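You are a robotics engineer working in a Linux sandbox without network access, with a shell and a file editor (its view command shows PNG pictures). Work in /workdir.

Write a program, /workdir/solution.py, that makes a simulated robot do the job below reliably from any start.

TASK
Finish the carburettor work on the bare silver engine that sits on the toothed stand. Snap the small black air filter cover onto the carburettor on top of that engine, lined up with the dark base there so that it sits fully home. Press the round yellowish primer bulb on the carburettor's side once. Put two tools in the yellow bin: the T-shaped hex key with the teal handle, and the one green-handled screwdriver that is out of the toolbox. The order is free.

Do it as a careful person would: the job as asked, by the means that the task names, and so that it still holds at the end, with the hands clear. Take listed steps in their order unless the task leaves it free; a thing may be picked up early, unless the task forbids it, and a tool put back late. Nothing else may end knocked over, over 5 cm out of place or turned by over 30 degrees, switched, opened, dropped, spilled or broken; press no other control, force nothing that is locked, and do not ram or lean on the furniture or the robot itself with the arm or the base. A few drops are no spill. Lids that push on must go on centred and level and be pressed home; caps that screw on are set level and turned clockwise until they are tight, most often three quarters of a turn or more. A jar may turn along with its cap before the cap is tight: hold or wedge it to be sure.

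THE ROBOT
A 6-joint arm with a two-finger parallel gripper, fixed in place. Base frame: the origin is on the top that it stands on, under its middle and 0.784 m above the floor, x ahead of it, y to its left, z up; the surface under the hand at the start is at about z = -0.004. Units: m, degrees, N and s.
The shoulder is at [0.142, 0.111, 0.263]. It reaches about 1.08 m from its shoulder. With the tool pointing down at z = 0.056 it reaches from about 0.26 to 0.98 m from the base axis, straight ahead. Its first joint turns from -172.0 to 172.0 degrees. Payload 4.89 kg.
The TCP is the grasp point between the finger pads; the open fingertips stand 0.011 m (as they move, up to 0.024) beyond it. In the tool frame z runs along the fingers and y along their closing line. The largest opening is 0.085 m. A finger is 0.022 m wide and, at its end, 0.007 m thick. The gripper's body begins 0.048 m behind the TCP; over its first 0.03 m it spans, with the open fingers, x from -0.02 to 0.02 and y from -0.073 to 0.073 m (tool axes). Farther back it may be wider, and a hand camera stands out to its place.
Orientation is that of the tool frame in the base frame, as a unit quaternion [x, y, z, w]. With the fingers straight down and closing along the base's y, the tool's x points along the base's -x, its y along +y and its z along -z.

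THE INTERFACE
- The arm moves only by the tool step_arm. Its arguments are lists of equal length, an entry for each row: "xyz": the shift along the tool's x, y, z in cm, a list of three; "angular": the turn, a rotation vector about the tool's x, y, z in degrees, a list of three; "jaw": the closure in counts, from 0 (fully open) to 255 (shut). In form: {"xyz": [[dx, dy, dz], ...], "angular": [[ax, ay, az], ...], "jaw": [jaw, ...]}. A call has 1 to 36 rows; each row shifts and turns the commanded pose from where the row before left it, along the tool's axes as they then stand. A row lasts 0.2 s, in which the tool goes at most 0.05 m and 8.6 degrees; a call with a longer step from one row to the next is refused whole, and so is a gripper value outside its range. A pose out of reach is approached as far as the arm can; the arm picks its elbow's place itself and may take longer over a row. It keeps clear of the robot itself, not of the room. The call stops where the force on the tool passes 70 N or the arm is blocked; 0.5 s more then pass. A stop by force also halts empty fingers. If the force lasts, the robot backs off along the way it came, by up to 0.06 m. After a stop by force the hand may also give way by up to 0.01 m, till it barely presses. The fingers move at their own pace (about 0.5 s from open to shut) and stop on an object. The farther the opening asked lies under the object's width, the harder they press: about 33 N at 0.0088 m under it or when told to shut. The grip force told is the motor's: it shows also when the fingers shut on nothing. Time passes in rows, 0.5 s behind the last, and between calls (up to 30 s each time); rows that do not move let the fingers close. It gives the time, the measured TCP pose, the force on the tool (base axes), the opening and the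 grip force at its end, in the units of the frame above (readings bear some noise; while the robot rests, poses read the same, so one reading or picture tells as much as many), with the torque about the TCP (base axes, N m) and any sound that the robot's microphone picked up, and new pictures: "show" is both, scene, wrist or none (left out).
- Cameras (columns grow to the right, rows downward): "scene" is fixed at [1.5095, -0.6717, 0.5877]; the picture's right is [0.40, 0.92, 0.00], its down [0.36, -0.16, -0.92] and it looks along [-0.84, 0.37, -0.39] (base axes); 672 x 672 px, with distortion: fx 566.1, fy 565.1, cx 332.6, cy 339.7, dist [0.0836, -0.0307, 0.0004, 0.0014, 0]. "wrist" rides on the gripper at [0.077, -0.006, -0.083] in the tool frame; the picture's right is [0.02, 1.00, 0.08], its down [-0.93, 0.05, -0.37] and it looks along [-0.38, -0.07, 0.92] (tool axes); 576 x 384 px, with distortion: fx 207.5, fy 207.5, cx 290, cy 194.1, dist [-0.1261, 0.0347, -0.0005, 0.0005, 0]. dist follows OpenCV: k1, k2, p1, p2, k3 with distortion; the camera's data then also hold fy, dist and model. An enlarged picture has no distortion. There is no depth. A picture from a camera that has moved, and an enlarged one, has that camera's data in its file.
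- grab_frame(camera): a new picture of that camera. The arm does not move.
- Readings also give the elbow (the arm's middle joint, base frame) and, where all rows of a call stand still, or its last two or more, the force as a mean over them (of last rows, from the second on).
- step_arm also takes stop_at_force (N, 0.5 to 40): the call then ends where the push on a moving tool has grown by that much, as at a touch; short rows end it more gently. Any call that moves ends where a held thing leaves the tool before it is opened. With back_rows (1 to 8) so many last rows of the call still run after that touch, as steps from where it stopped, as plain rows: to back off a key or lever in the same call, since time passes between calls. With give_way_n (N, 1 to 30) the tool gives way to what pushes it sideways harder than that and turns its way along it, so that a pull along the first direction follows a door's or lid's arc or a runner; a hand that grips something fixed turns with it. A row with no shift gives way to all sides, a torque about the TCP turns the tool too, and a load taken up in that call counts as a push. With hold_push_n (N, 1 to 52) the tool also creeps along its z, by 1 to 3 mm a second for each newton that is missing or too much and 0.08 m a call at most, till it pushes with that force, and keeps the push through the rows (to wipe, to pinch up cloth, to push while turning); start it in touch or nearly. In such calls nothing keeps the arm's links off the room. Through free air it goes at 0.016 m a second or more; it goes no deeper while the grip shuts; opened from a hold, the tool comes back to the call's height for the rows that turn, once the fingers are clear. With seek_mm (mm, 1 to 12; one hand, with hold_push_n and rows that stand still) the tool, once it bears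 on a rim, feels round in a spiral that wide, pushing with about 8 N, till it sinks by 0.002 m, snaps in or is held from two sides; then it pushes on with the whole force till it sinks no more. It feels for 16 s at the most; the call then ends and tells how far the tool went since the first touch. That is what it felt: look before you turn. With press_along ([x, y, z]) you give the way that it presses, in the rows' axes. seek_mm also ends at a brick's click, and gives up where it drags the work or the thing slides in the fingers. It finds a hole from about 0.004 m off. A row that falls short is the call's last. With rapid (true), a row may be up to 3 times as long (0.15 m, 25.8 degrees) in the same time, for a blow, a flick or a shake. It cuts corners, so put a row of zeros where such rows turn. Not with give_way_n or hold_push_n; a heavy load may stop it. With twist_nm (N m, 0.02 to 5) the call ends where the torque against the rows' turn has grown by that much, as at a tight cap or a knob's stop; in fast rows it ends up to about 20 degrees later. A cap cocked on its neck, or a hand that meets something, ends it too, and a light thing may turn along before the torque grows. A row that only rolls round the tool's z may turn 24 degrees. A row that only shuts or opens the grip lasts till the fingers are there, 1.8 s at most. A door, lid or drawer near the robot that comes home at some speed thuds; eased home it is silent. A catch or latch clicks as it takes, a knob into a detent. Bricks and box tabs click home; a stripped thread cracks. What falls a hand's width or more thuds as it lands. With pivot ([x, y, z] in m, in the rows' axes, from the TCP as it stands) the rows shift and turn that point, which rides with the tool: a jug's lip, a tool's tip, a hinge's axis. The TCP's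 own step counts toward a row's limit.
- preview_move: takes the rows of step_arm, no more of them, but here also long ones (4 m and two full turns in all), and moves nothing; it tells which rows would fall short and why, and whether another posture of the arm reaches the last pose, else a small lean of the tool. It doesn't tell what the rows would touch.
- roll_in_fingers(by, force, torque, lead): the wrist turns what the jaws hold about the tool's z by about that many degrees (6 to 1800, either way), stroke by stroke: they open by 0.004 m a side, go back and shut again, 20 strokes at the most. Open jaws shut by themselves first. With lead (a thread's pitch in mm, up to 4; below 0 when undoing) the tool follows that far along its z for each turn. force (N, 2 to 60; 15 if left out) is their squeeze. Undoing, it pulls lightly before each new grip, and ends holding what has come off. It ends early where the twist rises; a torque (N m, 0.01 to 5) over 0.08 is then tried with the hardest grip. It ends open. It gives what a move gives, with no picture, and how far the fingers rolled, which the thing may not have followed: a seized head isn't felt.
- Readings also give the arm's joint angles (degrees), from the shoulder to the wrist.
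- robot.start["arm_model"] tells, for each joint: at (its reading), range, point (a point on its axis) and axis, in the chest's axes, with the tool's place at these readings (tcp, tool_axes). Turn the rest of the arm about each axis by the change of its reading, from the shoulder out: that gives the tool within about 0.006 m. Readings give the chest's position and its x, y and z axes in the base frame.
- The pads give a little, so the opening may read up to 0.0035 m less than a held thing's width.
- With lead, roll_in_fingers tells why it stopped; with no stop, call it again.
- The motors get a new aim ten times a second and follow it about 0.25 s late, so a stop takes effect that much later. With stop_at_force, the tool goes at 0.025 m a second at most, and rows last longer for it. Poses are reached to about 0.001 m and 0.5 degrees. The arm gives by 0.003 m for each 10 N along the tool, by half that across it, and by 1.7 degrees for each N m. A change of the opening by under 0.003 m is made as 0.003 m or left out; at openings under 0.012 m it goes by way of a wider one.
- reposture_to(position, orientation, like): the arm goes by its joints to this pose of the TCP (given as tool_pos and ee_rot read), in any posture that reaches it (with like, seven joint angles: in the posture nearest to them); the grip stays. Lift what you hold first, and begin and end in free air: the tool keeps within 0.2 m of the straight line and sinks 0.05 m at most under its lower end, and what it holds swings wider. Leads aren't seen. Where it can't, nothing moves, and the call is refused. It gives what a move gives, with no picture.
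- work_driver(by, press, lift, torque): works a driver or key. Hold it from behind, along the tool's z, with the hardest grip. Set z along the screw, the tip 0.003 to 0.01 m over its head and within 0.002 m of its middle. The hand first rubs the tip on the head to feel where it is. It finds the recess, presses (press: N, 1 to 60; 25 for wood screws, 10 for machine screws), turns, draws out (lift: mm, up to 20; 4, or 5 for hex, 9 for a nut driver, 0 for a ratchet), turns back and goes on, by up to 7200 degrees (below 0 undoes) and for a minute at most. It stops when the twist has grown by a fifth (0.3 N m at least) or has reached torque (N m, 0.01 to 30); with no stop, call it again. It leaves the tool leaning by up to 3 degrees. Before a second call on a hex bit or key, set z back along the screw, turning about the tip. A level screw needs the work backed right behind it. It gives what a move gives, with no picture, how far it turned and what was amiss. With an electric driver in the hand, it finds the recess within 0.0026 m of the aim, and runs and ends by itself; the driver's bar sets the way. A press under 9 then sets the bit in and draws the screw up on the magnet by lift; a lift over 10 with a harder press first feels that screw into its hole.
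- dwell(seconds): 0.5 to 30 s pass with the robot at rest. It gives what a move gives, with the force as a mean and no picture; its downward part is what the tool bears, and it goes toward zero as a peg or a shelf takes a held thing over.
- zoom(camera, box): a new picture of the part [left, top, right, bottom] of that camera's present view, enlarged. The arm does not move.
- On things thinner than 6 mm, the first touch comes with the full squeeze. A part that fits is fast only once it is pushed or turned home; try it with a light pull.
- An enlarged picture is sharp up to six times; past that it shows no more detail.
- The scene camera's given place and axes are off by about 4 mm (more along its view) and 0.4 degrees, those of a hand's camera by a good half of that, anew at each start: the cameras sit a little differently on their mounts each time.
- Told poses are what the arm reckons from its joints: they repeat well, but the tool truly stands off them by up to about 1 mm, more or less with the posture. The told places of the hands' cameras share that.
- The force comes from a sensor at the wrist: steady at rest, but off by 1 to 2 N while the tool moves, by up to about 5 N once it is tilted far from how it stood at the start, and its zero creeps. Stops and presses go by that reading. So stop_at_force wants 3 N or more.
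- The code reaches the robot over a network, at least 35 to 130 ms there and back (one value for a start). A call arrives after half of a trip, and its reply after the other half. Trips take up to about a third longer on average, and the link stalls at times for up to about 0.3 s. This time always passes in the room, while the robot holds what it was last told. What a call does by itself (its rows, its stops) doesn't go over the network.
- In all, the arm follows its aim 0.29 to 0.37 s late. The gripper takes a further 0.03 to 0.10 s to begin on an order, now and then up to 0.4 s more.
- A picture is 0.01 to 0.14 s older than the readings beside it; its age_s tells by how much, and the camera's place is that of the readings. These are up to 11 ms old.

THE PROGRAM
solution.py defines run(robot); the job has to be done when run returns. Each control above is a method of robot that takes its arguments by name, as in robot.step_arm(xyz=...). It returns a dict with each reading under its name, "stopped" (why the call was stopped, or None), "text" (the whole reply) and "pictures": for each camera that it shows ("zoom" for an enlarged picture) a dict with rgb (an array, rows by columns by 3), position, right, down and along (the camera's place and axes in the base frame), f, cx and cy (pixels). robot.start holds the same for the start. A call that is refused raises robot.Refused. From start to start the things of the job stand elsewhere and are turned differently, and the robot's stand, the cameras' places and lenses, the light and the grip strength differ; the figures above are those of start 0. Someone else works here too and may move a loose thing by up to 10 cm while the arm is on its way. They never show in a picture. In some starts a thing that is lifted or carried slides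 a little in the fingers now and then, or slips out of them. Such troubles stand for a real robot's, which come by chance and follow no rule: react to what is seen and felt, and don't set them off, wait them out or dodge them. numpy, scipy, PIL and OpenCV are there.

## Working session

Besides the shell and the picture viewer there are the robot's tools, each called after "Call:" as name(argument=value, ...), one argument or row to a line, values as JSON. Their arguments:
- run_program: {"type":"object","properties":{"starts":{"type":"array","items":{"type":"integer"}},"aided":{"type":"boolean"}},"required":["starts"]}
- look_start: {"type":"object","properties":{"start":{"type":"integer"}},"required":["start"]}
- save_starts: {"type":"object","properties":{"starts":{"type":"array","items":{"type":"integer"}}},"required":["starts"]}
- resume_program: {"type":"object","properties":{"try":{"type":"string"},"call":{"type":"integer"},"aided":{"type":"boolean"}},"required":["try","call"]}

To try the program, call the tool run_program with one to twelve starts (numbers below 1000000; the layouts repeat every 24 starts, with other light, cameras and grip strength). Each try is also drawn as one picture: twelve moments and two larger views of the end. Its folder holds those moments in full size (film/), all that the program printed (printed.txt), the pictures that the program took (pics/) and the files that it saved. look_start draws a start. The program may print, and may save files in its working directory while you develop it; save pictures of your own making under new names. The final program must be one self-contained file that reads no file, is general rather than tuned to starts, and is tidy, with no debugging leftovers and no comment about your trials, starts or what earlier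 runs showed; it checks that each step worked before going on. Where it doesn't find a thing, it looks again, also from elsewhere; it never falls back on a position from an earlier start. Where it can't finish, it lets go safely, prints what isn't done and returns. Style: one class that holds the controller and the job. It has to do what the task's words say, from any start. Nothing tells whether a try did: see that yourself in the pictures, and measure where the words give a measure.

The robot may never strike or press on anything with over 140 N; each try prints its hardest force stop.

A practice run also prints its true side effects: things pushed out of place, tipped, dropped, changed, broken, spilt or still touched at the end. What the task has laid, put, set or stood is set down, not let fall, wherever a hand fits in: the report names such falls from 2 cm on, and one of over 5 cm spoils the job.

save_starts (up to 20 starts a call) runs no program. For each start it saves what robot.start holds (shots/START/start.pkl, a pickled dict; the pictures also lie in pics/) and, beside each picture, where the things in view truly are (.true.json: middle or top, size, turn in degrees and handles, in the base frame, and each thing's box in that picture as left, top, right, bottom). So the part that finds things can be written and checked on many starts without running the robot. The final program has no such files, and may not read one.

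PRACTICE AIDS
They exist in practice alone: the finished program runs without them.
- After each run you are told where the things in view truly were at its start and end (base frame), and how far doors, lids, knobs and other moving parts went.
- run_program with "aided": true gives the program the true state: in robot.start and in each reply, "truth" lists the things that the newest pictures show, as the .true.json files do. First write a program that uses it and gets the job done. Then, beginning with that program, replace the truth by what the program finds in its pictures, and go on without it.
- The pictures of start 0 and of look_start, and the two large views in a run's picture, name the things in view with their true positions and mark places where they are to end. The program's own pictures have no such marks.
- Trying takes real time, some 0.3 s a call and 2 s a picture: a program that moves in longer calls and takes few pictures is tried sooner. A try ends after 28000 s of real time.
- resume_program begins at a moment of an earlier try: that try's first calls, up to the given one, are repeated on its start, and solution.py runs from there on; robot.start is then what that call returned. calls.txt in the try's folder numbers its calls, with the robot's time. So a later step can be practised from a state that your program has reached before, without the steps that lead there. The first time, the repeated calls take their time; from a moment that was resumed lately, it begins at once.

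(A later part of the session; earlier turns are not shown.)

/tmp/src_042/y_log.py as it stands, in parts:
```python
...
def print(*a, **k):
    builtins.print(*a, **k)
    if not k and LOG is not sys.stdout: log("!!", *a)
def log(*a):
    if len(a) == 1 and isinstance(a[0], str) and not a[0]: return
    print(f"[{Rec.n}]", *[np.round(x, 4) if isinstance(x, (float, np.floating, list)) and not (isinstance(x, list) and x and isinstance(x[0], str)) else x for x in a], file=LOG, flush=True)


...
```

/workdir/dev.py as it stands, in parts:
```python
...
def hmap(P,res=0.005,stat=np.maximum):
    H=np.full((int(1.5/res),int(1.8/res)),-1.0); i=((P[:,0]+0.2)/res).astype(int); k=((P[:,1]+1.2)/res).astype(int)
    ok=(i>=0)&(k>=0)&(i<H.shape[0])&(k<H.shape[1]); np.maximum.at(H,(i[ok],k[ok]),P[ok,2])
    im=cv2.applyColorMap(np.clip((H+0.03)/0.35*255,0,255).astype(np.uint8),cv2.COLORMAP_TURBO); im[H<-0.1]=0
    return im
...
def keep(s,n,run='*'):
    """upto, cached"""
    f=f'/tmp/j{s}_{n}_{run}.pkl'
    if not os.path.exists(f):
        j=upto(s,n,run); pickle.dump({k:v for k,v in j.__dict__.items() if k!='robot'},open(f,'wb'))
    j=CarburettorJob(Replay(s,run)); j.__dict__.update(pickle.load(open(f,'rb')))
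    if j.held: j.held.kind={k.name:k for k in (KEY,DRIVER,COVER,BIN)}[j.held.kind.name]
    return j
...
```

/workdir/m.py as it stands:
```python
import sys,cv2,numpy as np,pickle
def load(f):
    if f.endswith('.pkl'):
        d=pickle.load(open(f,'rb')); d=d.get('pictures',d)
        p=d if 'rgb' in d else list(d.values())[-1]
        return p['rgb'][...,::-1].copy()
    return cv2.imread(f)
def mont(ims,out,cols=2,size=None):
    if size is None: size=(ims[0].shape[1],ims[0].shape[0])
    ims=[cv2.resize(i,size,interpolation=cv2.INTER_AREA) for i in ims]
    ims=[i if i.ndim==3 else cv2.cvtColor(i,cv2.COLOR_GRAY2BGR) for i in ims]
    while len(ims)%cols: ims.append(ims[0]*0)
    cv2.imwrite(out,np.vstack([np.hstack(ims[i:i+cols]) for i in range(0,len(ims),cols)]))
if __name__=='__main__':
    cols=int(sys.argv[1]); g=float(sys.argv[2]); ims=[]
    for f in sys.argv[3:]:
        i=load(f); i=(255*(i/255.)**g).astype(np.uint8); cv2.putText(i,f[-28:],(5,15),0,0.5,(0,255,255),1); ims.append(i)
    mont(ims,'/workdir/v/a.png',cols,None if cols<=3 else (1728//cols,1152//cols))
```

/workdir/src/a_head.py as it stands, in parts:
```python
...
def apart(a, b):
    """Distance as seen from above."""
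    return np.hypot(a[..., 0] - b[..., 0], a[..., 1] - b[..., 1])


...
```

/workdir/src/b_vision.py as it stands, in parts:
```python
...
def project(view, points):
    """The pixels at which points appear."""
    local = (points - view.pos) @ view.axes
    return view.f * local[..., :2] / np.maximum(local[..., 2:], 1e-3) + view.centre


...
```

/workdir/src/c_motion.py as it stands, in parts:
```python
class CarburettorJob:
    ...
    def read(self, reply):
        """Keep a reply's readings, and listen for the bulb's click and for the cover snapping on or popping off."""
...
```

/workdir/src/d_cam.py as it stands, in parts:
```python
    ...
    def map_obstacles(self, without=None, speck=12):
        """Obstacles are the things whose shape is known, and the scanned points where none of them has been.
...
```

Call:
run_program(
  starts=[143,167,191,114,138,103,104,105],
  aided=true,
)

```text
start 143: the program ran to its end; ended at 1469 s after 817 calls; force stops 0; side effects: filter cover on the floor; picture: runs/047_start143/film.png
truly, at the start (base frame, m): carburettor middle [0.111, -0.767, 0.268], turned 94.0 degrees; primer bulb middle [0.096, -0.728, 0.264], slid to -0.0 (shut 0.0, open 0.006); four millimetre tee hex key middle [0.188, -0.262, 0.007], turned 65.0 degrees; parts bin middle [0.647, -0.835, 0.066], turned 89.0 degrees; short green screwdriver middle [0.379, -0.488, 0.007], turned 89.0 degrees
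truly, at the end (base frame, m): carburettor middle [0.111, -0.769, 0.268], turned 94.0 degrees; primer bulb middle [0.095, -0.729, 0.264], slid to -0.0 (shut 0.0, open 0.006); four millimetre tee hex key middle [0.642, -0.854, 0.012], turned -152.0 degrees; parts bin middle [0.648, -0.836, 0.066], turned 88.0 degrees; short green screwdriver middle [0.609, -0.811, 0.011], turned 28.0 degrees; choke lever middle [0.148, -0.769, 0.277], turned to 0.0 degrees (shut 0.0, open 40.0); left carburettor screw middle [0.11, -0.768, 0.265], turned 95.0 degrees; starter cup middle [0.135, -0.765, 0.2], turned to -0.0 degrees (shut 0.0, open 360.0); intake block middle [0.097, -0.76, 0.239], turned 95.0 degrees; bare engine middle [0.119, -0.769, 0.204], turned 95.0 degrees; stop switch wire middle [0.091, -0.866, 0.21]; sprocket engine stand middle [0.109, -0.757, 0.068], turned 129.0 degrees; oily cotton rag middle [0.238, -0.582, 0.013]
truly, parts that move: primer bulb slides from 0 (shut) to 6 (open) mm: -0 at the start, -0 to 6 on the way, -0 at the end; choke lever turns from 0 (shut) to 40 (open) degrees: 0 at the start, 0 to 0 on the way, 0 at the end; starter cup turns from 0 (shut) to 360 (open) degrees: 0 at the start, 0 to 0 on the way, -0 at the end; throttle lever turns from 0 (shut) to 60 (open) degrees: -0 at the start, -0 to -0 on the way, -0 at the end
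Trying again: the fingers missed the yellow bin.
Trying again: no way to bring the air filter cover to its place.
Trying again: no way to bring the air filter cover to its place.
Trying again: the air filter cover slipped out of the fingers.
Trying again: the air filter cover slipped out of the fingers.
Trying again: the air filter cover slipped out of the fingers.
Trying again: the air filter cover slipped out of the fingers.
Giving up for now: the air filter cover is nowhere to be seen.
Not done: snapping the air filter cover on.

start 167: the program ran to its end; ended at 932 s after 516 calls; force stops 0; side effects: none; picture: runs/047_start167/film.png
truly, at the start (base frame, m): carburettor middle [0.111, -0.767, 0.268], turned 94.0 degrees; primer bulb middle [0.096, -0.728, 0.264], slid to -0.0 (shut 0.0, open 0.006); four millimetre tee hex key middle [0.188, -0.262, 0.007], turned 65.0 degrees; parts bin middle [0.647, -0.835, 0.066], turned 89.0 degrees; short green screwdriver middle [0.379, -0.488, 0.007], turned 89.0 degrees; choke lever middle [0.148, -0.768, 0.277], turned to 0.0 degrees (shut 0.0, open 40.0); spark plug boot middle [-0.052, -0.331, 0.152], turned 149.0 degrees; ignition lead middle [-0.059, -0.374, 0.129]; intake block middle [0.098, -0.759, 0.239], turned 94.0 degrees; spare engine spark plug middle [-0.055, -0.325, 0.131], turned 149.0 degrees
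truly, at the end (base frame, m): carburettor middle [0.111, -0.769, 0.268], turned 95.0 degrees; primer bulb middle [0.095, -0.73, 0.264], slid to -0.0 (shut 0.0, open 0.006); four millimetre tee hex key middle [0.643, -0.818, 0.012], turned 31.0 degrees; parts bin middle [0.654, -0.835, 0.066], turned 89.0 degrees; short green screwdriver middle [0.709, -0.852, 0.011], turned 37.0 degrees; choke lever middle [0.148, -0.769, 0.277], turned to 0.0 degrees (shut 0.0, open 40.0)
truly, parts that move: primer bulb slides from 0 (shut) to 6 (open) mm: -0 at the start, -0 to 6 on the way, -0 at the end; choke lever turns from 0 (shut) to 40 (open) degrees: 0 at the start, 0 to 0 on the way, 0 at the end; starter cup turns from 0 (shut) to 360 (open) degrees: 0 at the start, 0 to 0 on the way, -0 at the end; throttle lever turns from 0 (shut) to 60 (open) degrees: -0 at the start, -0 to -0 on the way, -0 at the end
Giving up for now: the air filter cover is nowhere to be seen.
Giving up for now: the air filter cover is nowhere to be seen.
Giving up for now: the air filter cover is nowhere to be seen.
Not done: snapping the air filter cover on.

start 191: the program ran to its end; ended at 1055 s after 592 calls; force stops 0; side effects: none; picture: runs/047_start191/film.png
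truly, at the start (base frame, m): carburettor middle [0.111, -0.767, 0.268], turned 94.0 degrees; primer bulb middle [0.096, -0.728, 0.264], slid to -0.0 (shut 0.0, open 0.006); four millimetre tee hex key middle [0.188, -0.262, 0.007], turned 65.0 degrees; parts bin middle [0.647, -0.835, 0.066], turned 89.0 degrees; short green screwdriver middle [0.379, -0.488, 0.007], turned 89.0 degrees; choke lever middle [0.148, -0.768, 0.277], turned to 0.0 degrees (shut 0.0, open 40.0); right carburettor screw middle [0.085, -0.752, 0.265], turned 94.0 degrees; left carburettor screw middle [0.11, -0.767, 0.265], turned 94.0 degrees; throttle lever middle [0.073, -0.751, 0.264], turned to -0.0 degrees (shut 0.0, open 60.0); intake block middle [0.098, -0.759, 0.239], turned 94.0 degrees; starter cup middle [0.135, -0.765, 0.2], turned to 0.0 degrees (shut 0.0, open 360.0); bare engine middle [0.12, -0.768, 0.204], turned 94.0 degrees; spark plug middle [0.027, -0.757, 0.188], turned 94.0 degrees; spark plug boot middle [-0.052, -0.331, 0.152], turned 149.0 degrees; ignition lead middle [-0.059, -0.374, 0.129]; sprocket engine stand middle [0.109, -0.757, 0.068], turned 129.0 degrees
truly, at the end (base frame, m): carburettor middle [0.11, -0.768, 0.268], turned 94.0 degrees; primer bulb middle [0.095, -0.728, 0.264], slid to -0.0 (shut 0.0, open 0.006); four millimetre tee hex key middle [0.66, -0.816, 0.012], turned 18.0 degrees; parts bin middle [0.647, -0.84, 0.066], turned 88.0 degrees; short green screwdriver middle [0.687, -0.841, 0.011], turned 28.0 degrees
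truly, parts that move: primer bulb slides from 0 (shut) to 6 (open) mm: -0 at the start, -0 to 6 on the way, -0 at the end; choke lever turns from 0 (shut) to 40 (open) degrees: 0 at the start, 0 to 0 on the way, 0 at the end; throttle lever turns from 0 (shut) to 60 (open) degrees: -0 at the start, -0 to -0 on the way, -0 at the end; starter cup turns from 0 (shut) to 360 (open) degrees: 0 at the start, 0 to 0 on the way, -0 at the end
Giving up for now: the air filter cover is nowhere to be seen.
Trying again: no way to bring the air filter cover to its place.

start 114: the program ran to its end; ended at 454 s after 220 calls; force stops 0; side effects: none; picture: runs/047_start114/film.png
truly, at the start (base frame, m): carburettor middle [0.35, -0.81, 0.262], turned -130.0 degrees; primer bulb middle [0.334, -0.85, 0.258], slid to -0.0 (shut 0.0, open 0.006); four millimetre tee hex key middle [0.033, -1.108, 0.001], turned -108.0 degrees; parts bin middle [0.099, -0.329, 0.05], turned 83.0 degrees; short green screwdriver middle [0.144, -0.731, 0.001], turned -143.0 degrees; tin lid middle [0.534, -0.307, 0.087], turned -80.0 degrees; wire brush middle [0.566, -0.313, 0.074], turned 78.0 degrees; sealant tube middle [0.555, -0.291, 0.065], turned -94.0 degrees; knitted cap middle [0.5, 0.002, 0.108]; spark plug socket middle [0.584, -0.32, 0.073], turned 78.0 degrees; cleaning brush middle [0.546, -0.211, 0.044], turned -31.0 degrees; teal screwdriver middle [0.607, -0.293, 0.07], turned 112.0 degrees; glue tube middle [0.551, -0.352, 0.065], turned 99.0 degrees; short tee spanner middle [0.684, -0.253, 0.082], turned 23.0 degrees; teal pliers middle [0.657, -0.23, 0.064], turned -153.0 degrees; red pliers middle [0.674, -0.247, 0.072], turned -150.0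 degrees
truly, at the end (base frame, m): carburettor middle [0.351, -0.81, 0.262], turned -130.0 degrees; primer bulb middle [0.335, -0.849, 0.258], slid to -0.0 (shut 0.0, open 0.006); four millimetre tee hex key middle [0.125, -0.299, 0.005], turned 13.0 degrees; parts bin middle [0.099, -0.329, 0.05], turned 83.0 degrees; short green screwdriver middle [0.128, -0.348, 0.004], turned -157.0 degrees
truly, parts that move: primer bulb slides from 0 (shut) to 6 (open) mm: -0 at the start, -0 to 6 on the way, -0 at the end; choke lever turns from 0 (shut) to 40 (open) degrees: 0 at the start, 0 to 0 on the way, 0 at the end; starter cup turns from 0 (shut) to 360 (open) degrees: 0 at the start, 0 to 0 on the way, -0 at the end; red pliers handle turns from 0 (shut) to 32 (open) degrees: 0 at the start, 0 to 0 on the way, 0 at the end; toolbox lid turns from 0 (shut) to 180 (open) degrees: 180 at the start, 180 to 180 on the way, 180 at the end; toolbox hasp turns from 186 (shut) to 0 (open) degrees: -0 at the start, -0 to -0 on the way, -0 at the end; throttle lever turns from 0 (shut) to 60 (open) degrees: -0 at the start, -0 to -0 on the way, -0 at the end; toolbox handle turns from 0 (shut) to 95 (open) degrees: 0 at the start, 0 to 0 on the way, 0 at the end
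Giving up for now: the hex key is nowhere to be seen.

start 138: the program ran to its end; ended at 570 s after 199 calls; force stops 0; side effects: none; picture: runs/047_start138/film.png
truly, at the start (base frame, m): carburettor middle [0.35, -0.81, 0.262], turned -130.0 degrees; primer bulb middle [0.334, -0.849, 0.258], slid to -0.0 (shut 0.0, open 0.006); four millimetre tee hex key middle [0.033, -1.108, 0.001], turned -108.0 degrees; parts bin middle [0.1, -0.329, 0.05], turned 83.0 degrees; short green screwdriver middle [0.145, -0.731, 0.001], turned -143.0 degrees; choke lever middle [0.324, -0.784, 0.271], turned to 0.0 degrees (shut 0.0, open 40.0); stop switch wire middle [0.433, -0.753, 0.204]; left carburettor screw middle [0.35, -0.811, 0.258], turned -130.0 degrees; starter cup middle [0.331, -0.795, 0.194], turned to 0.0 degrees (shut 0.0, open 360.0); intake block middle [0.354, -0.825, 0.233], turned -130.0 degrees; right carburettor screw middle [0.358, -0.839, 0.258], turned -130.0 degrees; bare engine middle [0.345, -0.803, 0.197], turned -130.0 degrees; wire brush middle [0.566, -0.313, 0.074], turned 78.0 degrees
truly, at the end (base frame, m): carburettor middle [0.351, -0.809, 0.262], turned -130.0 degrees; primer bulb middle [0.335, -0.849, 0.258], slid to -0.0 (shut 0.0, open 0.006); four millimetre tee hex key middle [0.033, -1.108, 0.001], turned -108.0 degrees; parts bin middle [0.1, -0.329, 0.05], turned 83.0 degrees; short green screwdriver middle [0.157, -0.324, 0.004], turned -47.0 degrees
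truly, parts that move: primer bulb slides from 0 (shut) to 6 (open) mm: -0 at the start, -0 to 6 on the way, -0 at the end; choke lever turns from 0 (shut) to 40 (open) degrees: 0 at the start, 0 to 0 on the way, 0 at the end; starter cup turns from 0 (shut) to 360 (open) degrees: 0 at the start, 0 to 0 on the way, -0 at the end; red pliers handle turns from 0 (shut) to 32 (open) degrees: 0 at the start, 0 to 0 on the way, 0 at the end; throttle lever turns from 0 (shut) to 60 (open) degrees: -0 at the start, -0 to -0 on the way, -0 at the end; teal pliers handle turns from 0 (shut) to 32 (open) degrees: -0 at the start, -0 to -0 on the way, -0 at the end; toolbox lid turns from 0 (shut) to 180 (open) degrees: 180 at the start, 180 to 180 on the way, 180 at the end; toolbox hasp turns from 186 (shut) to 0 (open) degrees: -0 at the start, -0 to -0 on the way, -0 at the end
Trying again: no way to slide the hex key.
Trying again: no way to slide the hex key.
Trying again: no way to slide the hex key.
Trying again: no way to slide the hex key.
Trying again: no way to slide the hex key.
Trying again: no way to slide the hex key.
Giving up for now: the carburettor is nowhere to be seen.
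Giving up for now: the hex key is nowhere to be seen.
Giving up for now: the carburettor is nowhere to be seen.
Not done: putting the hex key into the bin.
Not done: snapping the air filter cover on.

start 103: the program ran to its end; ended at 352 s after 167 calls; force stops 0; side effects: none; picture: runs/047_start103/film.png
truly, at the start (base frame, m): carburettor middle [0.472, -0.214, 0.266], turned 56.0 degrees; primer bulb middle [0.484, -0.173, 0.262], slid to -0.0 (shut 0.0, open 0.006); four millimetre tee hex key middle [0.665, 0.074, 0.005], turned -136.0 degrees; parts bin middle [0.734, -0.668, 0.062], turned -159.0 degrees; short green screwdriver middle [0.867, -0.185, 0.004], turned 21.0 degrees; spark plug boot middle [0.141, -0.594, 0.157], turned 33.0 degrees; red engine cover screw middle [0.174, -0.558, 0.131], turned 33.0 degrees; ignition lead middle [0.102, -0.571, 0.138]; engine cover middle [0.181, -0.556, 0.099], turned 33.0 degrees; red stop wire middle [0.096, -0.555, 0.122]; stop switch wire middle [0.395, -0.278, 0.208]; red engine middle [0.161, -0.56, 0.058], turned 33.0 degrees; choke lever middle [0.501, -0.238, 0.275], turned to 0.0 degrees (shut 0.0, open 40.0); left carburettor screw middle [0.472, -0.214, 0.262], turned 56.0 degrees
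truly, at the end (base frame, m): carburettor middle [0.47, -0.214, 0.266], turned 57.0 degrees; primer bulb middle [0.482, -0.174, 0.262], slid to -0.0 (shut 0.0, open 0.006); four millimetre tee hex key middle [0.743, -0.641, 0.009], turned -47.0 degrees; parts bin middle [0.734, -0.668, 0.062], turned -159.0 degrees; short green screwdriver middle [0.728, -0.669, 0.008], turned -29.0 degrees; air filter cover middle [0.472, -0.221, 0.3], turned -125.0 degrees; choke lever middle [0.5, -0.238, 0.275], turned to 0.0 degrees (shut 0.0, open 40.0); throttle lever middle [0.45, -0.179, 0.262], turned to -0.0 degrees (shut 0.0, open 60.0); intake block middle [0.465, -0.199, 0.237], turned 57.0 degrees; starter cup middle [0.492, -0.227, 0.198], turned to -0.0 degrees (shut 0.0, open 360.0); bare engine middle [0.477, -0.22, 0.201], turned 57.0 degrees; stop switch wire middle [0.395, -0.28, 0.208]; spark plug middle [0.41, -0.156, 0.186], turned 57.0 degrees; sprocket engine stand middle [0.477, -0.205, 0.066], turned 91.0 degrees
truly, parts that move: primer bulb slides from 0 (shut) to 6 (open) mm: -0 at the start, -0 to 6 on the way, -0 at the end; choke lever turns from 0 (shut) to 40 (open) degrees: 0 at the start, 0 to 0 on the way, 0 at the end; throttle lever turns from 0 (shut) to 60 (open) degrees: -0 at the start, -0 to -0 on the way, -0 at the end; starter cup turns from 0 (shut) to 360 (open) degrees: 0 at the start, 0 to 0 on the way, -0 at the end; red pliers handle turns from 0 (shut) to 32 (open) degrees: 0 at the start, 0 to 0 on the way, 0 at the end; teal pliers handle turns from 0 (shut) to 32 (open) degrees: -0 at the start, -0 to -0 on the way, -0 at the end

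start 104: the program ran to its end; ended at 317 s after 157 calls; force stops 0; side effects: none; picture: runs/047_start104/film.png
truly, at the start (base frame, m): carburettor middle [0.647, -0.116, 0.261], turned -83.0 degrees; primer bulb middle [0.664, -0.155, 0.257], slid to -0.0 (shut 0.0, open 0.006); four millimetre tee hex key middle [0.69, -0.665, 0.0], turned 143.0 degrees; parts bin middle [0.28, -0.241, 0.059], turned -6.0 degrees; short green screwdriver middle [0.475, -0.441, 0.0], turned -12.0 degrees; choke lever middle [0.609, -0.117, 0.27], turned to 0.0 degrees (shut 0.0, open 40.0); intake block middle [0.66, -0.123, 0.232], turned -83.0 degrees; throttle lever middle [0.685, -0.13, 0.257], turned to -0.0 degrees (shut 0.0, open 60.0); starter cup middle [0.622, -0.119, 0.193], turned to 0.0 degrees (shut 0.0, open 360.0); bare engine middle [0.638, -0.115, 0.196], turned -83.0 degrees; spark plug middle [0.731, -0.121, 0.181], turned -83.0 degrees; sprocket engine stand middle [0.649, -0.126, 0.061], turned -48.0 degrees; stop switch wire middle [0.662, -0.017, 0.203]; oily cotton rag middle [0.529, -0.308, 0.006]
truly, at the end (base frame, m): carburettor middle [0.648, -0.115, 0.261], turned -83.0 degrees; primer bulb middle [0.665, -0.154, 0.257], slid to -0.0 (shut 0.0, open 0.006); parts bin middle [0.28, -0.241, 0.059], turned -6.0 degrees; air filter cover middle [0.643, -0.111, 0.295], turned 97.0 degrees; choke lever middle [0.61, -0.116, 0.27], turned to 0.0 degrees (shut 0.0, open 40.0); throttle lever middle [0.686, -0.129, 0.257], turned to -0.0 degrees (shut 0.0, open 60.0); intake block middle [0.66, -0.123, 0.232], turned -83.0 degrees; starter cup middle [0.622, -0.119, 0.193], turned to -0.0 degrees (shut 0.0, open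 360.0); bare engine middle [0.638, -0.115, 0.196], turned -83.0 degrees; stop switch wire middle [0.661, -0.017, 0.203]; spark plug middle [0.731, -0.121, 0.181], turned -83.0 degrees; sprocket engine stand middle [0.649, -0.126, 0.061], turned -48.0 degrees
truly, parts that move: primer bulb slides from 0 (shut) to 6 (open) mm: -0 at the start, -0 to 6 on the way, -0 at the end; choke lever turns from 0 (shut) to 40 (open) degrees: 0 at the start, 0 to 0 on the way, 0 at the end; throttle lever turns from 0 (shut) to 60 (open) degrees: -0 at the start, -0 to -0 on the way, -0 at the end; starter cup turns from 0 (shut) to 360 (open) degrees: 0 at the start, 0 to 0 on the way, -0 at the end

start 105: the program ran to its end; ended at 367 s after 163 calls; force stops 0; side effects: none; picture: runs/047_start105/film.png
truly, at the start (base frame, m): carburettor middle [0.52, -0.189, 0.266], turned 57.0 degrees; primer bulb middle [0.531, -0.149, 0.263], slid to -0.0 (shut 0.0, open 0.006); four millimetre tee hex key middle [0.791, 0.285, 0.005], turned 177.0 degrees; parts bin middle [0.819, -0.438, 0.055], turned 159.0 degrees; short green screwdriver middle [0.875, -0.051, 0.005], turned -68.0 degrees; right carburettor screw middle [0.509, -0.162, 0.263], turned 57.0 degrees; throttle lever middle [0.499, -0.154, 0.263], turned to -0.0 degrees (shut 0.0, open 60.0); left carburettor screw middle [0.519, -0.189, 0.263], turned 57.0 degrees; choke lever middle [0.549, -0.212, 0.275], turned to 0.0 degrees (shut 0.0, open 40.0); intake block middle [0.514, -0.175, 0.238], turned 57.0 degrees; spark plug middle [0.459, -0.131, 0.187], turned 57.0 degrees; bare engine middle [0.526, -0.196, 0.202], turned 57.0 degrees; starter cup middle [0.541, -0.202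, 0.199], turned to 0.0 degrees (shut 0.0, open 360.0); stop switch wire middle [0.444, -0.255, 0.209]; sprocket engine stand middle [0.524, -0.18, 0.067], turned 92.0 degrees
truly, at the end (base frame, m): carburettor middle [0.519, -0.191, 0.266], turned 58.0 degrees; primer bulb middle [0.53, -0.15, 0.263], slid to -0.0 (shut 0.0, open 0.006); parts bin middle [0.819, -0.438, 0.055], turned 159.0 degrees; air filter cover middle [0.521, -0.197, 0.3], turned -124.0 degrees; choke lever middle [0.549, -0.213, 0.275], turned to 0.0 degrees (shut 0.0, open 40.0); throttle lever middle [0.498, -0.155, 0.263], turned to -0.0 degrees (shut 0.0, open 60.0); intake block middle [0.513, -0.175, 0.238], turned 58.0 degrees; starter cup middle [0.54, -0.202, 0.199], turned to 0.0 degrees (shut 0.0, open 360.0); bare engine middle [0.525, -0.195, 0.202], turned 58.0 degrees; stop switch wire middle [0.444, -0.256, 0.209]; spark plug middle [0.458, -0.132, 0.187], turned 58.0 degrees; sprocket engine stand middle [0.524, -0.18, 0.067], turned 92.0 degrees
truly, parts that move: primer bulb slides from 0 (shut) to 6 (open) mm: -0 at the start, -0 to 6 on the way, -0 at the end; throttle lever turns from 0 (shut) to 60 (open) degrees: -0 at the start, -0 to -0 on the way, -0 at the end; choke lever turns from 0 (shut) to 40 (open) degrees: 0 at the start, 0 to 0 on the way, 0 at the end; starter cup turns from 0 (shut) to 360 (open) degrees: 0 at the start, 0 to 0 on the way, 0 at the end; red pliers handle turns from 0 (shut) to 32 (open) degrees: 0 at the start, 0 to 0 on the way, 0 at the end
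```

```bash
cd /workdir && cat > lg.sh <<'EOF'
#!/bin/bash
grep -v "push\|cover off\|check bin\|^  \|Traceback\|^$\|^Lookup" runs/$1_start$2/log.txt | sed 's/air filter cover/cov/;s/np.float64//;s/array//g' | cut -c1-${3:-110}
EOF
chmod +x lg.sh; ./lg.sh 047 138 | head -60; echo; ./lg.sh 047 114 | head -40; tail -4 runs/047_start138/calls.txt
```

```text
[29] base [ 0.3484 -0.8053  0.282   4.0191] 1.1081
[31] base [ 0.349  -0.8054  0.2827  4.0178] 1.3691
[33] base [ 0.3493 -0.804   0.2821  4.0229] 1.311
[35] base [ 0.3484 -0.8038  0.2824  4.0189] 1.4693
[35] mount [-0.7058 -0.7082  2.8803  2.7804  0.5845 -1.7066] res 1.1274
[44] table -0.0087 -0.0075
[49] bulb True 6.4952 0.0075 -0.2094
[56] bin [ 0.1    -0.3292 -0.0075  1.4494] [0.148  0.2413 0.1143] 0.8166
[56] plan hex key 1.1308 ((0.6283185307179585), ([-0.0344,  0.    ,  0.0278]), ([ 0.5  , -0.   , -0.866]))
[73] hex key [ 0.0316 -1.108  -0.0075  4.395 ] 1.097
[73] plan hex key inf None
[73] !! Trying again: no way to slide the hex key.
[75] plan hex key 1.1308 ((0.6283185307179585), ([-0.0344,  0.    ,  0.0278]), ([ 0.5  , -0.   , -0.866]))
[80] hex key [ 0.0313 -1.1071 -0.0075  4.3962] 1.0774
[80] plan hex key inf None
[80] !! Trying again: no way to slide the hex key.
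[82] plan hex key 1.1308 ((0.6283185307179585), ([-0.0344,  0.    ,  0.0278]), ([ 0.5  , -0.   , -0.866]))
[87] hex key [ 0.0315 -1.1074 -0.0075  4.3961] 1.0807
[87] plan hex key inf None
[87] !! Trying again: no way to slide the hex key.
[89] plan hex key 1.1308 ((0.6283185307179585), ([-0.0344,  0.    ,  0.0278]), ([ 0.5  , -0.   , -0.866]))
[94] hex key [ 0.0316 -1.1071 -0.0075  4.395 ] 1.0812
[94] plan hex key inf None
[94] !! Trying again: no way to slide the hex key.
[96] plan hex key 1.1308 ((0.6283185307179585), ([-0.0344,  0.    ,  0.0278]), ([ 0.5  , -0.   , -0.866]))
[101] hex key [ 0.0316 -1.1072 -0.0075  4.396 ] 1.0822
[101] plan hex key inf None
[101] !! Trying again: no way to slide the hex key.
[103] plan hex key 1.1308 ((0.6283185307179585), ([-0.0344,  0.    ,  0.0278]), ([ 0.5  , -0.   , -0.866]))
[108] hex key [ 0.0316 -1.1073 -0.0075  4.3946] 1.0809
[108] plan hex key inf None
[108] !! Trying again: no way to slide the hex key.
[108] plan screwdriver 0.7095 ((0.6283185307179585), ([-0.0285, -0.    ,  0.028 ]), ([-0.5  ,  0.   , -0.866])
[113] screwdriver [ 0.1433 -0.7292 -0.0075  3.737 ] 1.1637
[113] plan screwdriver 0.802 ((0.5026548245743669), ([-0.0296, -0.    ,  0.0281]), ([-0.4067,  0.    , -0.9135
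[116] screwdriver [ 0.1427 -0.73   -0.0075  3.7378] 1.1301
[124] gripped screwdriver 0.0187 [ 1.72  0.01 -1.38] 28.6 [ 0.0002  0.0001 -0.0002]
[125] berth [ 0.0262 -0.029   0.0309] 53.8065 [-0.1779  0.3904 -0.9033]
[132] put down screwdriver [ 0.0002 -0.0001  0.0015] [-1.31  0.86 11.06]
[157] bin [ 0.1001 -0.329  -0.0075  1.4488] [0.1481 0.2415 0.1143] 0.8362
[158] screwdriver [ 0.1552 -0.3238 -0.0044 -0.8105] 1.3409
[160] cov None []
[165] base [ 0.8756  0.4091  0.2814 -0.014 ] 0.3308
[180] base [-0.1266 -0.222   0.2563  1.4331] 0.1116
[185] base [ 0.0078 -0.0325  0.2822  1.5429] 0.2715
[188] !! Giving up for now: the carburettor is nowhere to be seen.
[188] plan hex key 1.7285 ((0.7958701389094143), ([-0.0324, -0.0028,  0.0281]), ([ 0.309 ,  0.1324, -0.9418]))
[192] !! Giving up for now: the hex key is nowhere to be seen.
[194] cov None []
[198] !! Giving up for now: the carburettor is nowhere to be seen.
[199] !! Not done: putting the hex key into the bin.
[199] !! Not done: snapping the cov on.

[37] base [ 0.3456 -0.8057  0.2845  4.0193] 1.1825
[39] base [ 0.3457 -0.8046  0.2852  4.0198] 1.4697
[41] base [ 0.3495 -0.8058  0.2856  4.0186] 1.3986
[43] base [ 0.3504 -0.8014  0.2853  4.0185] 1.4882
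[43] mount [-1.811  -4.0535  2.1092  2.0091  4.8467  0.8289] res 2.0268
[52] table -0.0069 -0.0072
[57] bulb True 8.5586 0.0082 -0.2094
[64] bin [ 0.101  -0.3278 -0.0072  1.4449] [0.1496 0.2409 0.1174] 0.7843
[64] plan hex key 0.2346 ((0.12566370614359174), ([-0.0297,  0.    ,  0.0265]), ([ 0.1045, -0.    , -0.9945]))
[68] !! Giving up for now: the hex key is nowhere to be seen.
[68] plan screwdriver 0.1761 ((0.0), ([-0.035 ,  0.    ,  0.0257]), ([ 0., -0., -1.]))
[73] screwdriver [ 1.1489 -0.2136 -0.0072  3.5687] 0.6086
[73] screwdriver [ 0.983  -0.1904 -0.0072  1.924 ] 0.4187
[73] screwdriver [ 1.1322 -0.1498 -0.0072  3.7006] 0.3586
[79] screwdriver [ 0.9559 -0.147  -0.0072  4.8808] 0.8514
[79] screwdriver [ 0.9028 -0.2982 -0.0072  0.4738] 0.6424
[79] screwdriver [ 1.0298 -0.2598 -0.0072  0.2851] 0.6567
[84] screwdriver [ 0.8424 -0.2663 -0.0072  0.4487] 0.7051
[84] screwdriver [ 0.9727 -0.1939 -0.0072  5.0237] 0.5922
[84] screwdriver [ 0.9837 -0.2793 -0.0072  0.3766] 0.4915
[89] screwdriver [ 0.5013 -0.2904 -0.0072  1.9872] 0.7761
[89] screwdriver [ 0.6086 -0.2971 -0.0072  1.9468] 0.8745
[89] screwdriver [ 0.5235 -0.3755 -0.0072  1.9315] 0.629
[95] screwdriver [ 0.1424 -0.7282 -0.0072  3.7373] 1.2199
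[95] plan screwdriver 0.1761 ((0.0), ([-0.035 ,  0.    ,  0.0257]), ([ 0., -0., -1.]))
[97] screwdriver [ 0.1435 -0.7283 -0.0072  3.7399] 1.1934
[105] gripped screwdriver 0.0189 [-0.5   0.24  0.03] 39.5 [-0.0001 -0.0004  0.    ]
[106] berth [ 0.0011 -0.0593  0.0287] -240.0 [-0.  0. -1.]
[115] put down screwdriver [ 0.0004  0.0006 -0.0014] [-0.39  1.77 10.11]
[123] bin [ 0.0986 -0.3278 -0.0072  1.4457] [0.1487 0.2406 0.1167] 0.7549
[124] screwdriver [ 0.1257 -0.3465 -0.0042 -2.7404] 1.4492
[126] base [ 0.3499 -0.8029  0.281   4.0263] 1.3815
[131] cov [ 0.5046 -0.6743 -0.0072  4.5616] 1.3406 1.0622
[131] plan cov 0.5706 ((0.5706203836739282), ([-0.    ,  0.008 ,  0.0193]), ([ 0., -0., -1.]))
[134] cov [ 0.506  -0.6751 -0.0072  4.5663] 1.0289 0.9675
[142] gripped cov 0.0624 [-0.77  0.31 -0.12] 39.6 [-0.0001  0.0005  0.0002]
[159] plan hex key 1.0719 ((0.5026548245743669), ([-0.0227, -0.    ,  0.0279]), ([-0.4067,  0.    , -0.9135]))
[165] hex key [ 0.0312 -1.1069 -0.0072  4.394 ] 1.0257
[165] plan hex key inf None
[165] shift hex key 12 ((1.24), ([-0.0417,  0.2364,  0.    ]))
196 563.7 s grab_frame
197 566.0 s grab_frame
198 567.2 s grab_frame
199 569.9 s step_arm
```

```bash
cd /workdir && python - <<'EOF'
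exec(open('dev.py').read())
ims=[]
for s,n in ((138,73),(138,160),(114,64)):
    j=keep(s,n,'047'); j.map_obstacles(); P=j.tree.data
    im=hmap(P*[1,1,0.6]); 
    for nm,p in list(j.poses.items())+[('S',j.shoulder),('T',j.pos)]: cv2.putText(im,nm[:1],(int((p[1]+1.2)/0.005),int((p[0]+0.2)/0.005)),0,0.4,(255,255,255),1)
    ims.append(cv2.resize(im,None,fx=1.6,fy=1.6,interpolation=cv2.INTER_NEAREST)); print(s,n,len(j.scans),np.degrees(j.bearing),np.degrees(j.stations),j.pos)
cv2.imwrite('v/a.png',np.hstack(ims))
EOF
```

```text
138 73 11 -70.34691655191915 [35. 65.] [ 0.0276 -0.8585  0.2171]
138 160 22 -70.34691655191915 [-115.  -85.  -55.  -25.    5.   35.   65.] [ 0.0334 -0.2848  0.3669]
114 64 10 -70.68270690540847 [35. 65.] [ 0.1289 -0.2409  0.3583]
```

View /workdir/v/a.png

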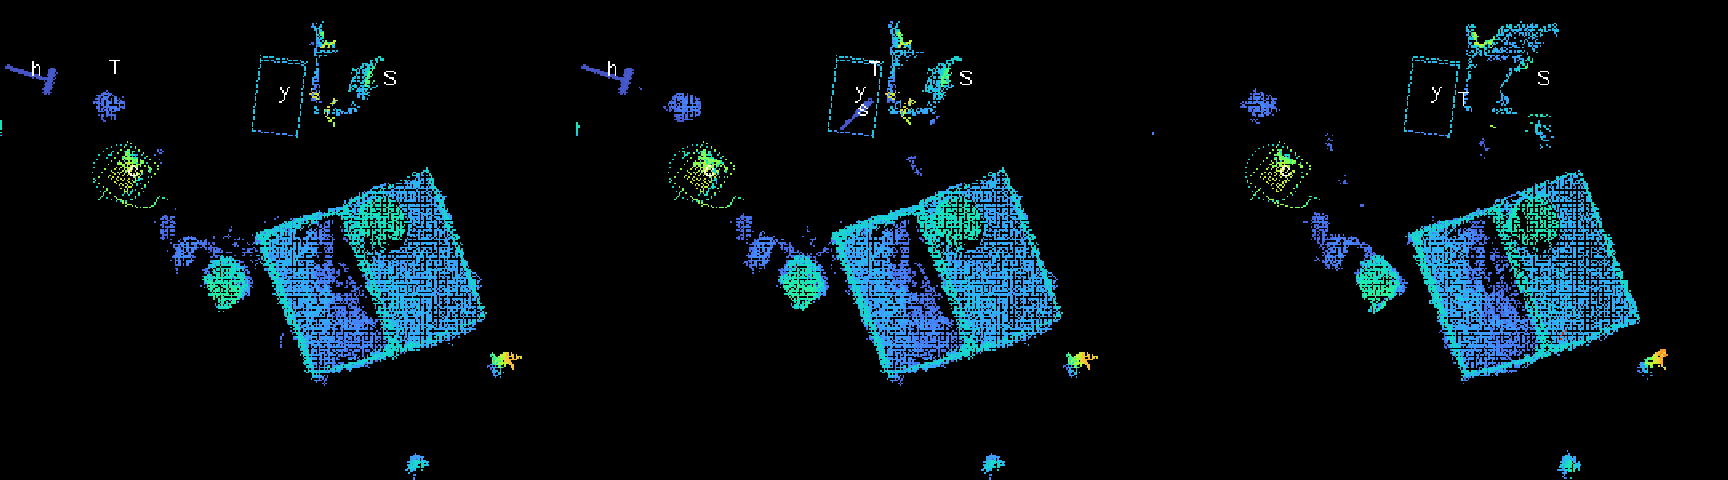

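```bash
cd /workdir && cat > ph.py <<'EOF'
exec(open('dev.py').read())
from scipy.sparse.csgraph import connected_components
def metcount(points,scans):
    c=np.zeros((len(scans),len(points)),bool)
    for k,scan in enumerate(scans):
        depth = (points - scan.pos) @ scan.axes[:, 2]
        pixels = np.round(project(scan, points)).astype(int)
        within = (depth > 0.1) & (pixels >= 0).all(1) & (pixels < scan.depth.shape[::-1]).all(1)
        column, row = pixels[within].T; depth = depth[within]
        c[k,within]=abs(scan.depth[row, column] - depth) < 0.008 + 0.07 * depth ** 2
    return c
def comps(j):
    room = j.room[cKDTree(j.explained).query(j.room, distance_upper_bound=0.018)[0] > 0.018]
    room = room[cKDTree(room).query(room, [12], distance_upper_bound=0.04)[0][:, 0] < 0.04]
    t=cKDTree(room); n,lab=connected_components(t.sparse_distance_matrix(t,0.025)); c=metcount(room,j.scans)
    for l in range(n):
        m=lab==l; P=room[m]
        if P[:,2].min()>j.table+0.08: yield P,c[:,m]
if __name__=='__main__':
  ims=[]
  for s,n in ((138,73),(138,160),(114,64)):
    j=keep(s,n,'047')
    for P,c in comps(j):
        print(s,n,len(P),P.mean(0).round(2),P[:,2].min().round(2),P[:,2].max().round(2),'multi',(c.sum(0)>1).mean().round(2),{k:int(v) for k,v in enumerate(c.sum(1)) if v})
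        if apart(P.mean(0),j.shoulder)<0.35 and P[:,0].mean()>0.05 and n!=160 and len(ims)<3 and len(P)>8:
            sc=j.scans[c.sum(1).argmax()]; v=min(j.views,key=lambda v:np.linalg.norm(v.pos-sc.pos)); im=(255*(v.rgb/255)**0.6).astype(np.uint8)[...,::-1].copy()
            for p in project(v,P).astype(int): cv2.circle(im,tuple(p),1,(0,0,255),-1)
            ims.append(im)
  cv2.imwrite('v/a.png',np.hstack(ims))
EOF
python ph.py
```

```text
138 73 15 [ 0.1  -0.22  0.29] 0.28 0.32 multi 0.0 {7: 15}
138 73 32 [ 0.15 -0.17  0.28] 0.24 0.3 multi 0.0 {7: 32}
138 73 226 [ 0.3  -0.79  0.19] 0.13 0.24 multi 0.51 {1: 47, 2: 159, 3: 132, 6: 77}
138 73 8 [ 0.28 -0.86  0.13] 0.12 0.14 multi 0.5 {2: 8, 3: 4}
138 73 1 [ 0.33 -0.85  0.22] 0.22 0.22 multi 0.0 {2: 1}
138 73 28 [ 0.38 -0.78  0.13] 0.12 0.15 multi 0.57 {0: 8, 1: 17, 4: 26}
138 73 1 [0.39 0.06 0.11] 0.11 0.11 multi 0.0 {4: 1}
138 160 19 [ 0.1  -0.21  0.29] 0.26 0.31 multi 0.53 {7: 18, 21: 11}
138 160 51 [ 0.14 -0.17  0.28] 0.24 0.3 multi 0.49 {7: 40, 21: 36}
138 160 361 [ 0.31 -0.79  0.18] 0.12 0.24 multi 0.8 {0: 10, 1: 78, 2: 225, 3: 160, 4: 32, 6: 81, 16: 46, 18: 226, 19: 84}
138 160 6 [ 0.29 -0.78  0.09] 0.09 0.09 multi 0.0 {3: 6}
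138 160 1 [ 0.33 -0.85  0.22] 0.22 0.22 multi 1.0 {2: 1, 18: 1}
138 160 1 [ 0.35 -0.75  0.17] 0.17 0.17 multi 1.0 {1: 1, 19: 1}
138 160 1 [0.39 0.06 0.11] 0.11 0.11 multi 0.0 {4: 1}
114 64 1 [-0.04  0.    0.12] 0.12 0.12 multi 0.0 {9: 1}
114 64 1 [ 0.16 -1.33  0.14] 0.14 0.14 multi 0.0 {5: 1}
114 64 6 [ 0.19 -0.13  0.23] 0.22 0.24 multi 0.0 {9: 6}
114 64 2 [ 0.21 -0.03  0.13] 0.12 0.13 multi 0.0 {9: 2}
114 64 196 [ 0.3  -0.79  0.19] 0.13 0.24 multi 0.65 {1: 46, 4: 149, 5: 141, 8: 44}
114 64 1 [ 0.28 -0.83  0.13] 0.13 0.13 multi 1.0 {4: 1, 5: 1}
114 64 2 [ 0.6  -0.09  0.08] 0.08 0.08 multi 0.0 {0: 2}
114 64 8 [0.84 0.08 0.47] 0.46 0.48 multi 0.0 {6: 8}
114 64 19 [ 1.37 -0.39  0.09] 0.08 0.1 multi 0.0 {2: 19}
114 64 30 [ 1.41 -0.46  0.12] 0.11 0.13 multi 0.0 {2: 30}
114 64 30 [ 1.41 -0.77  0.12] 0.09 0.13 multi 0.0 {2: 30}
```

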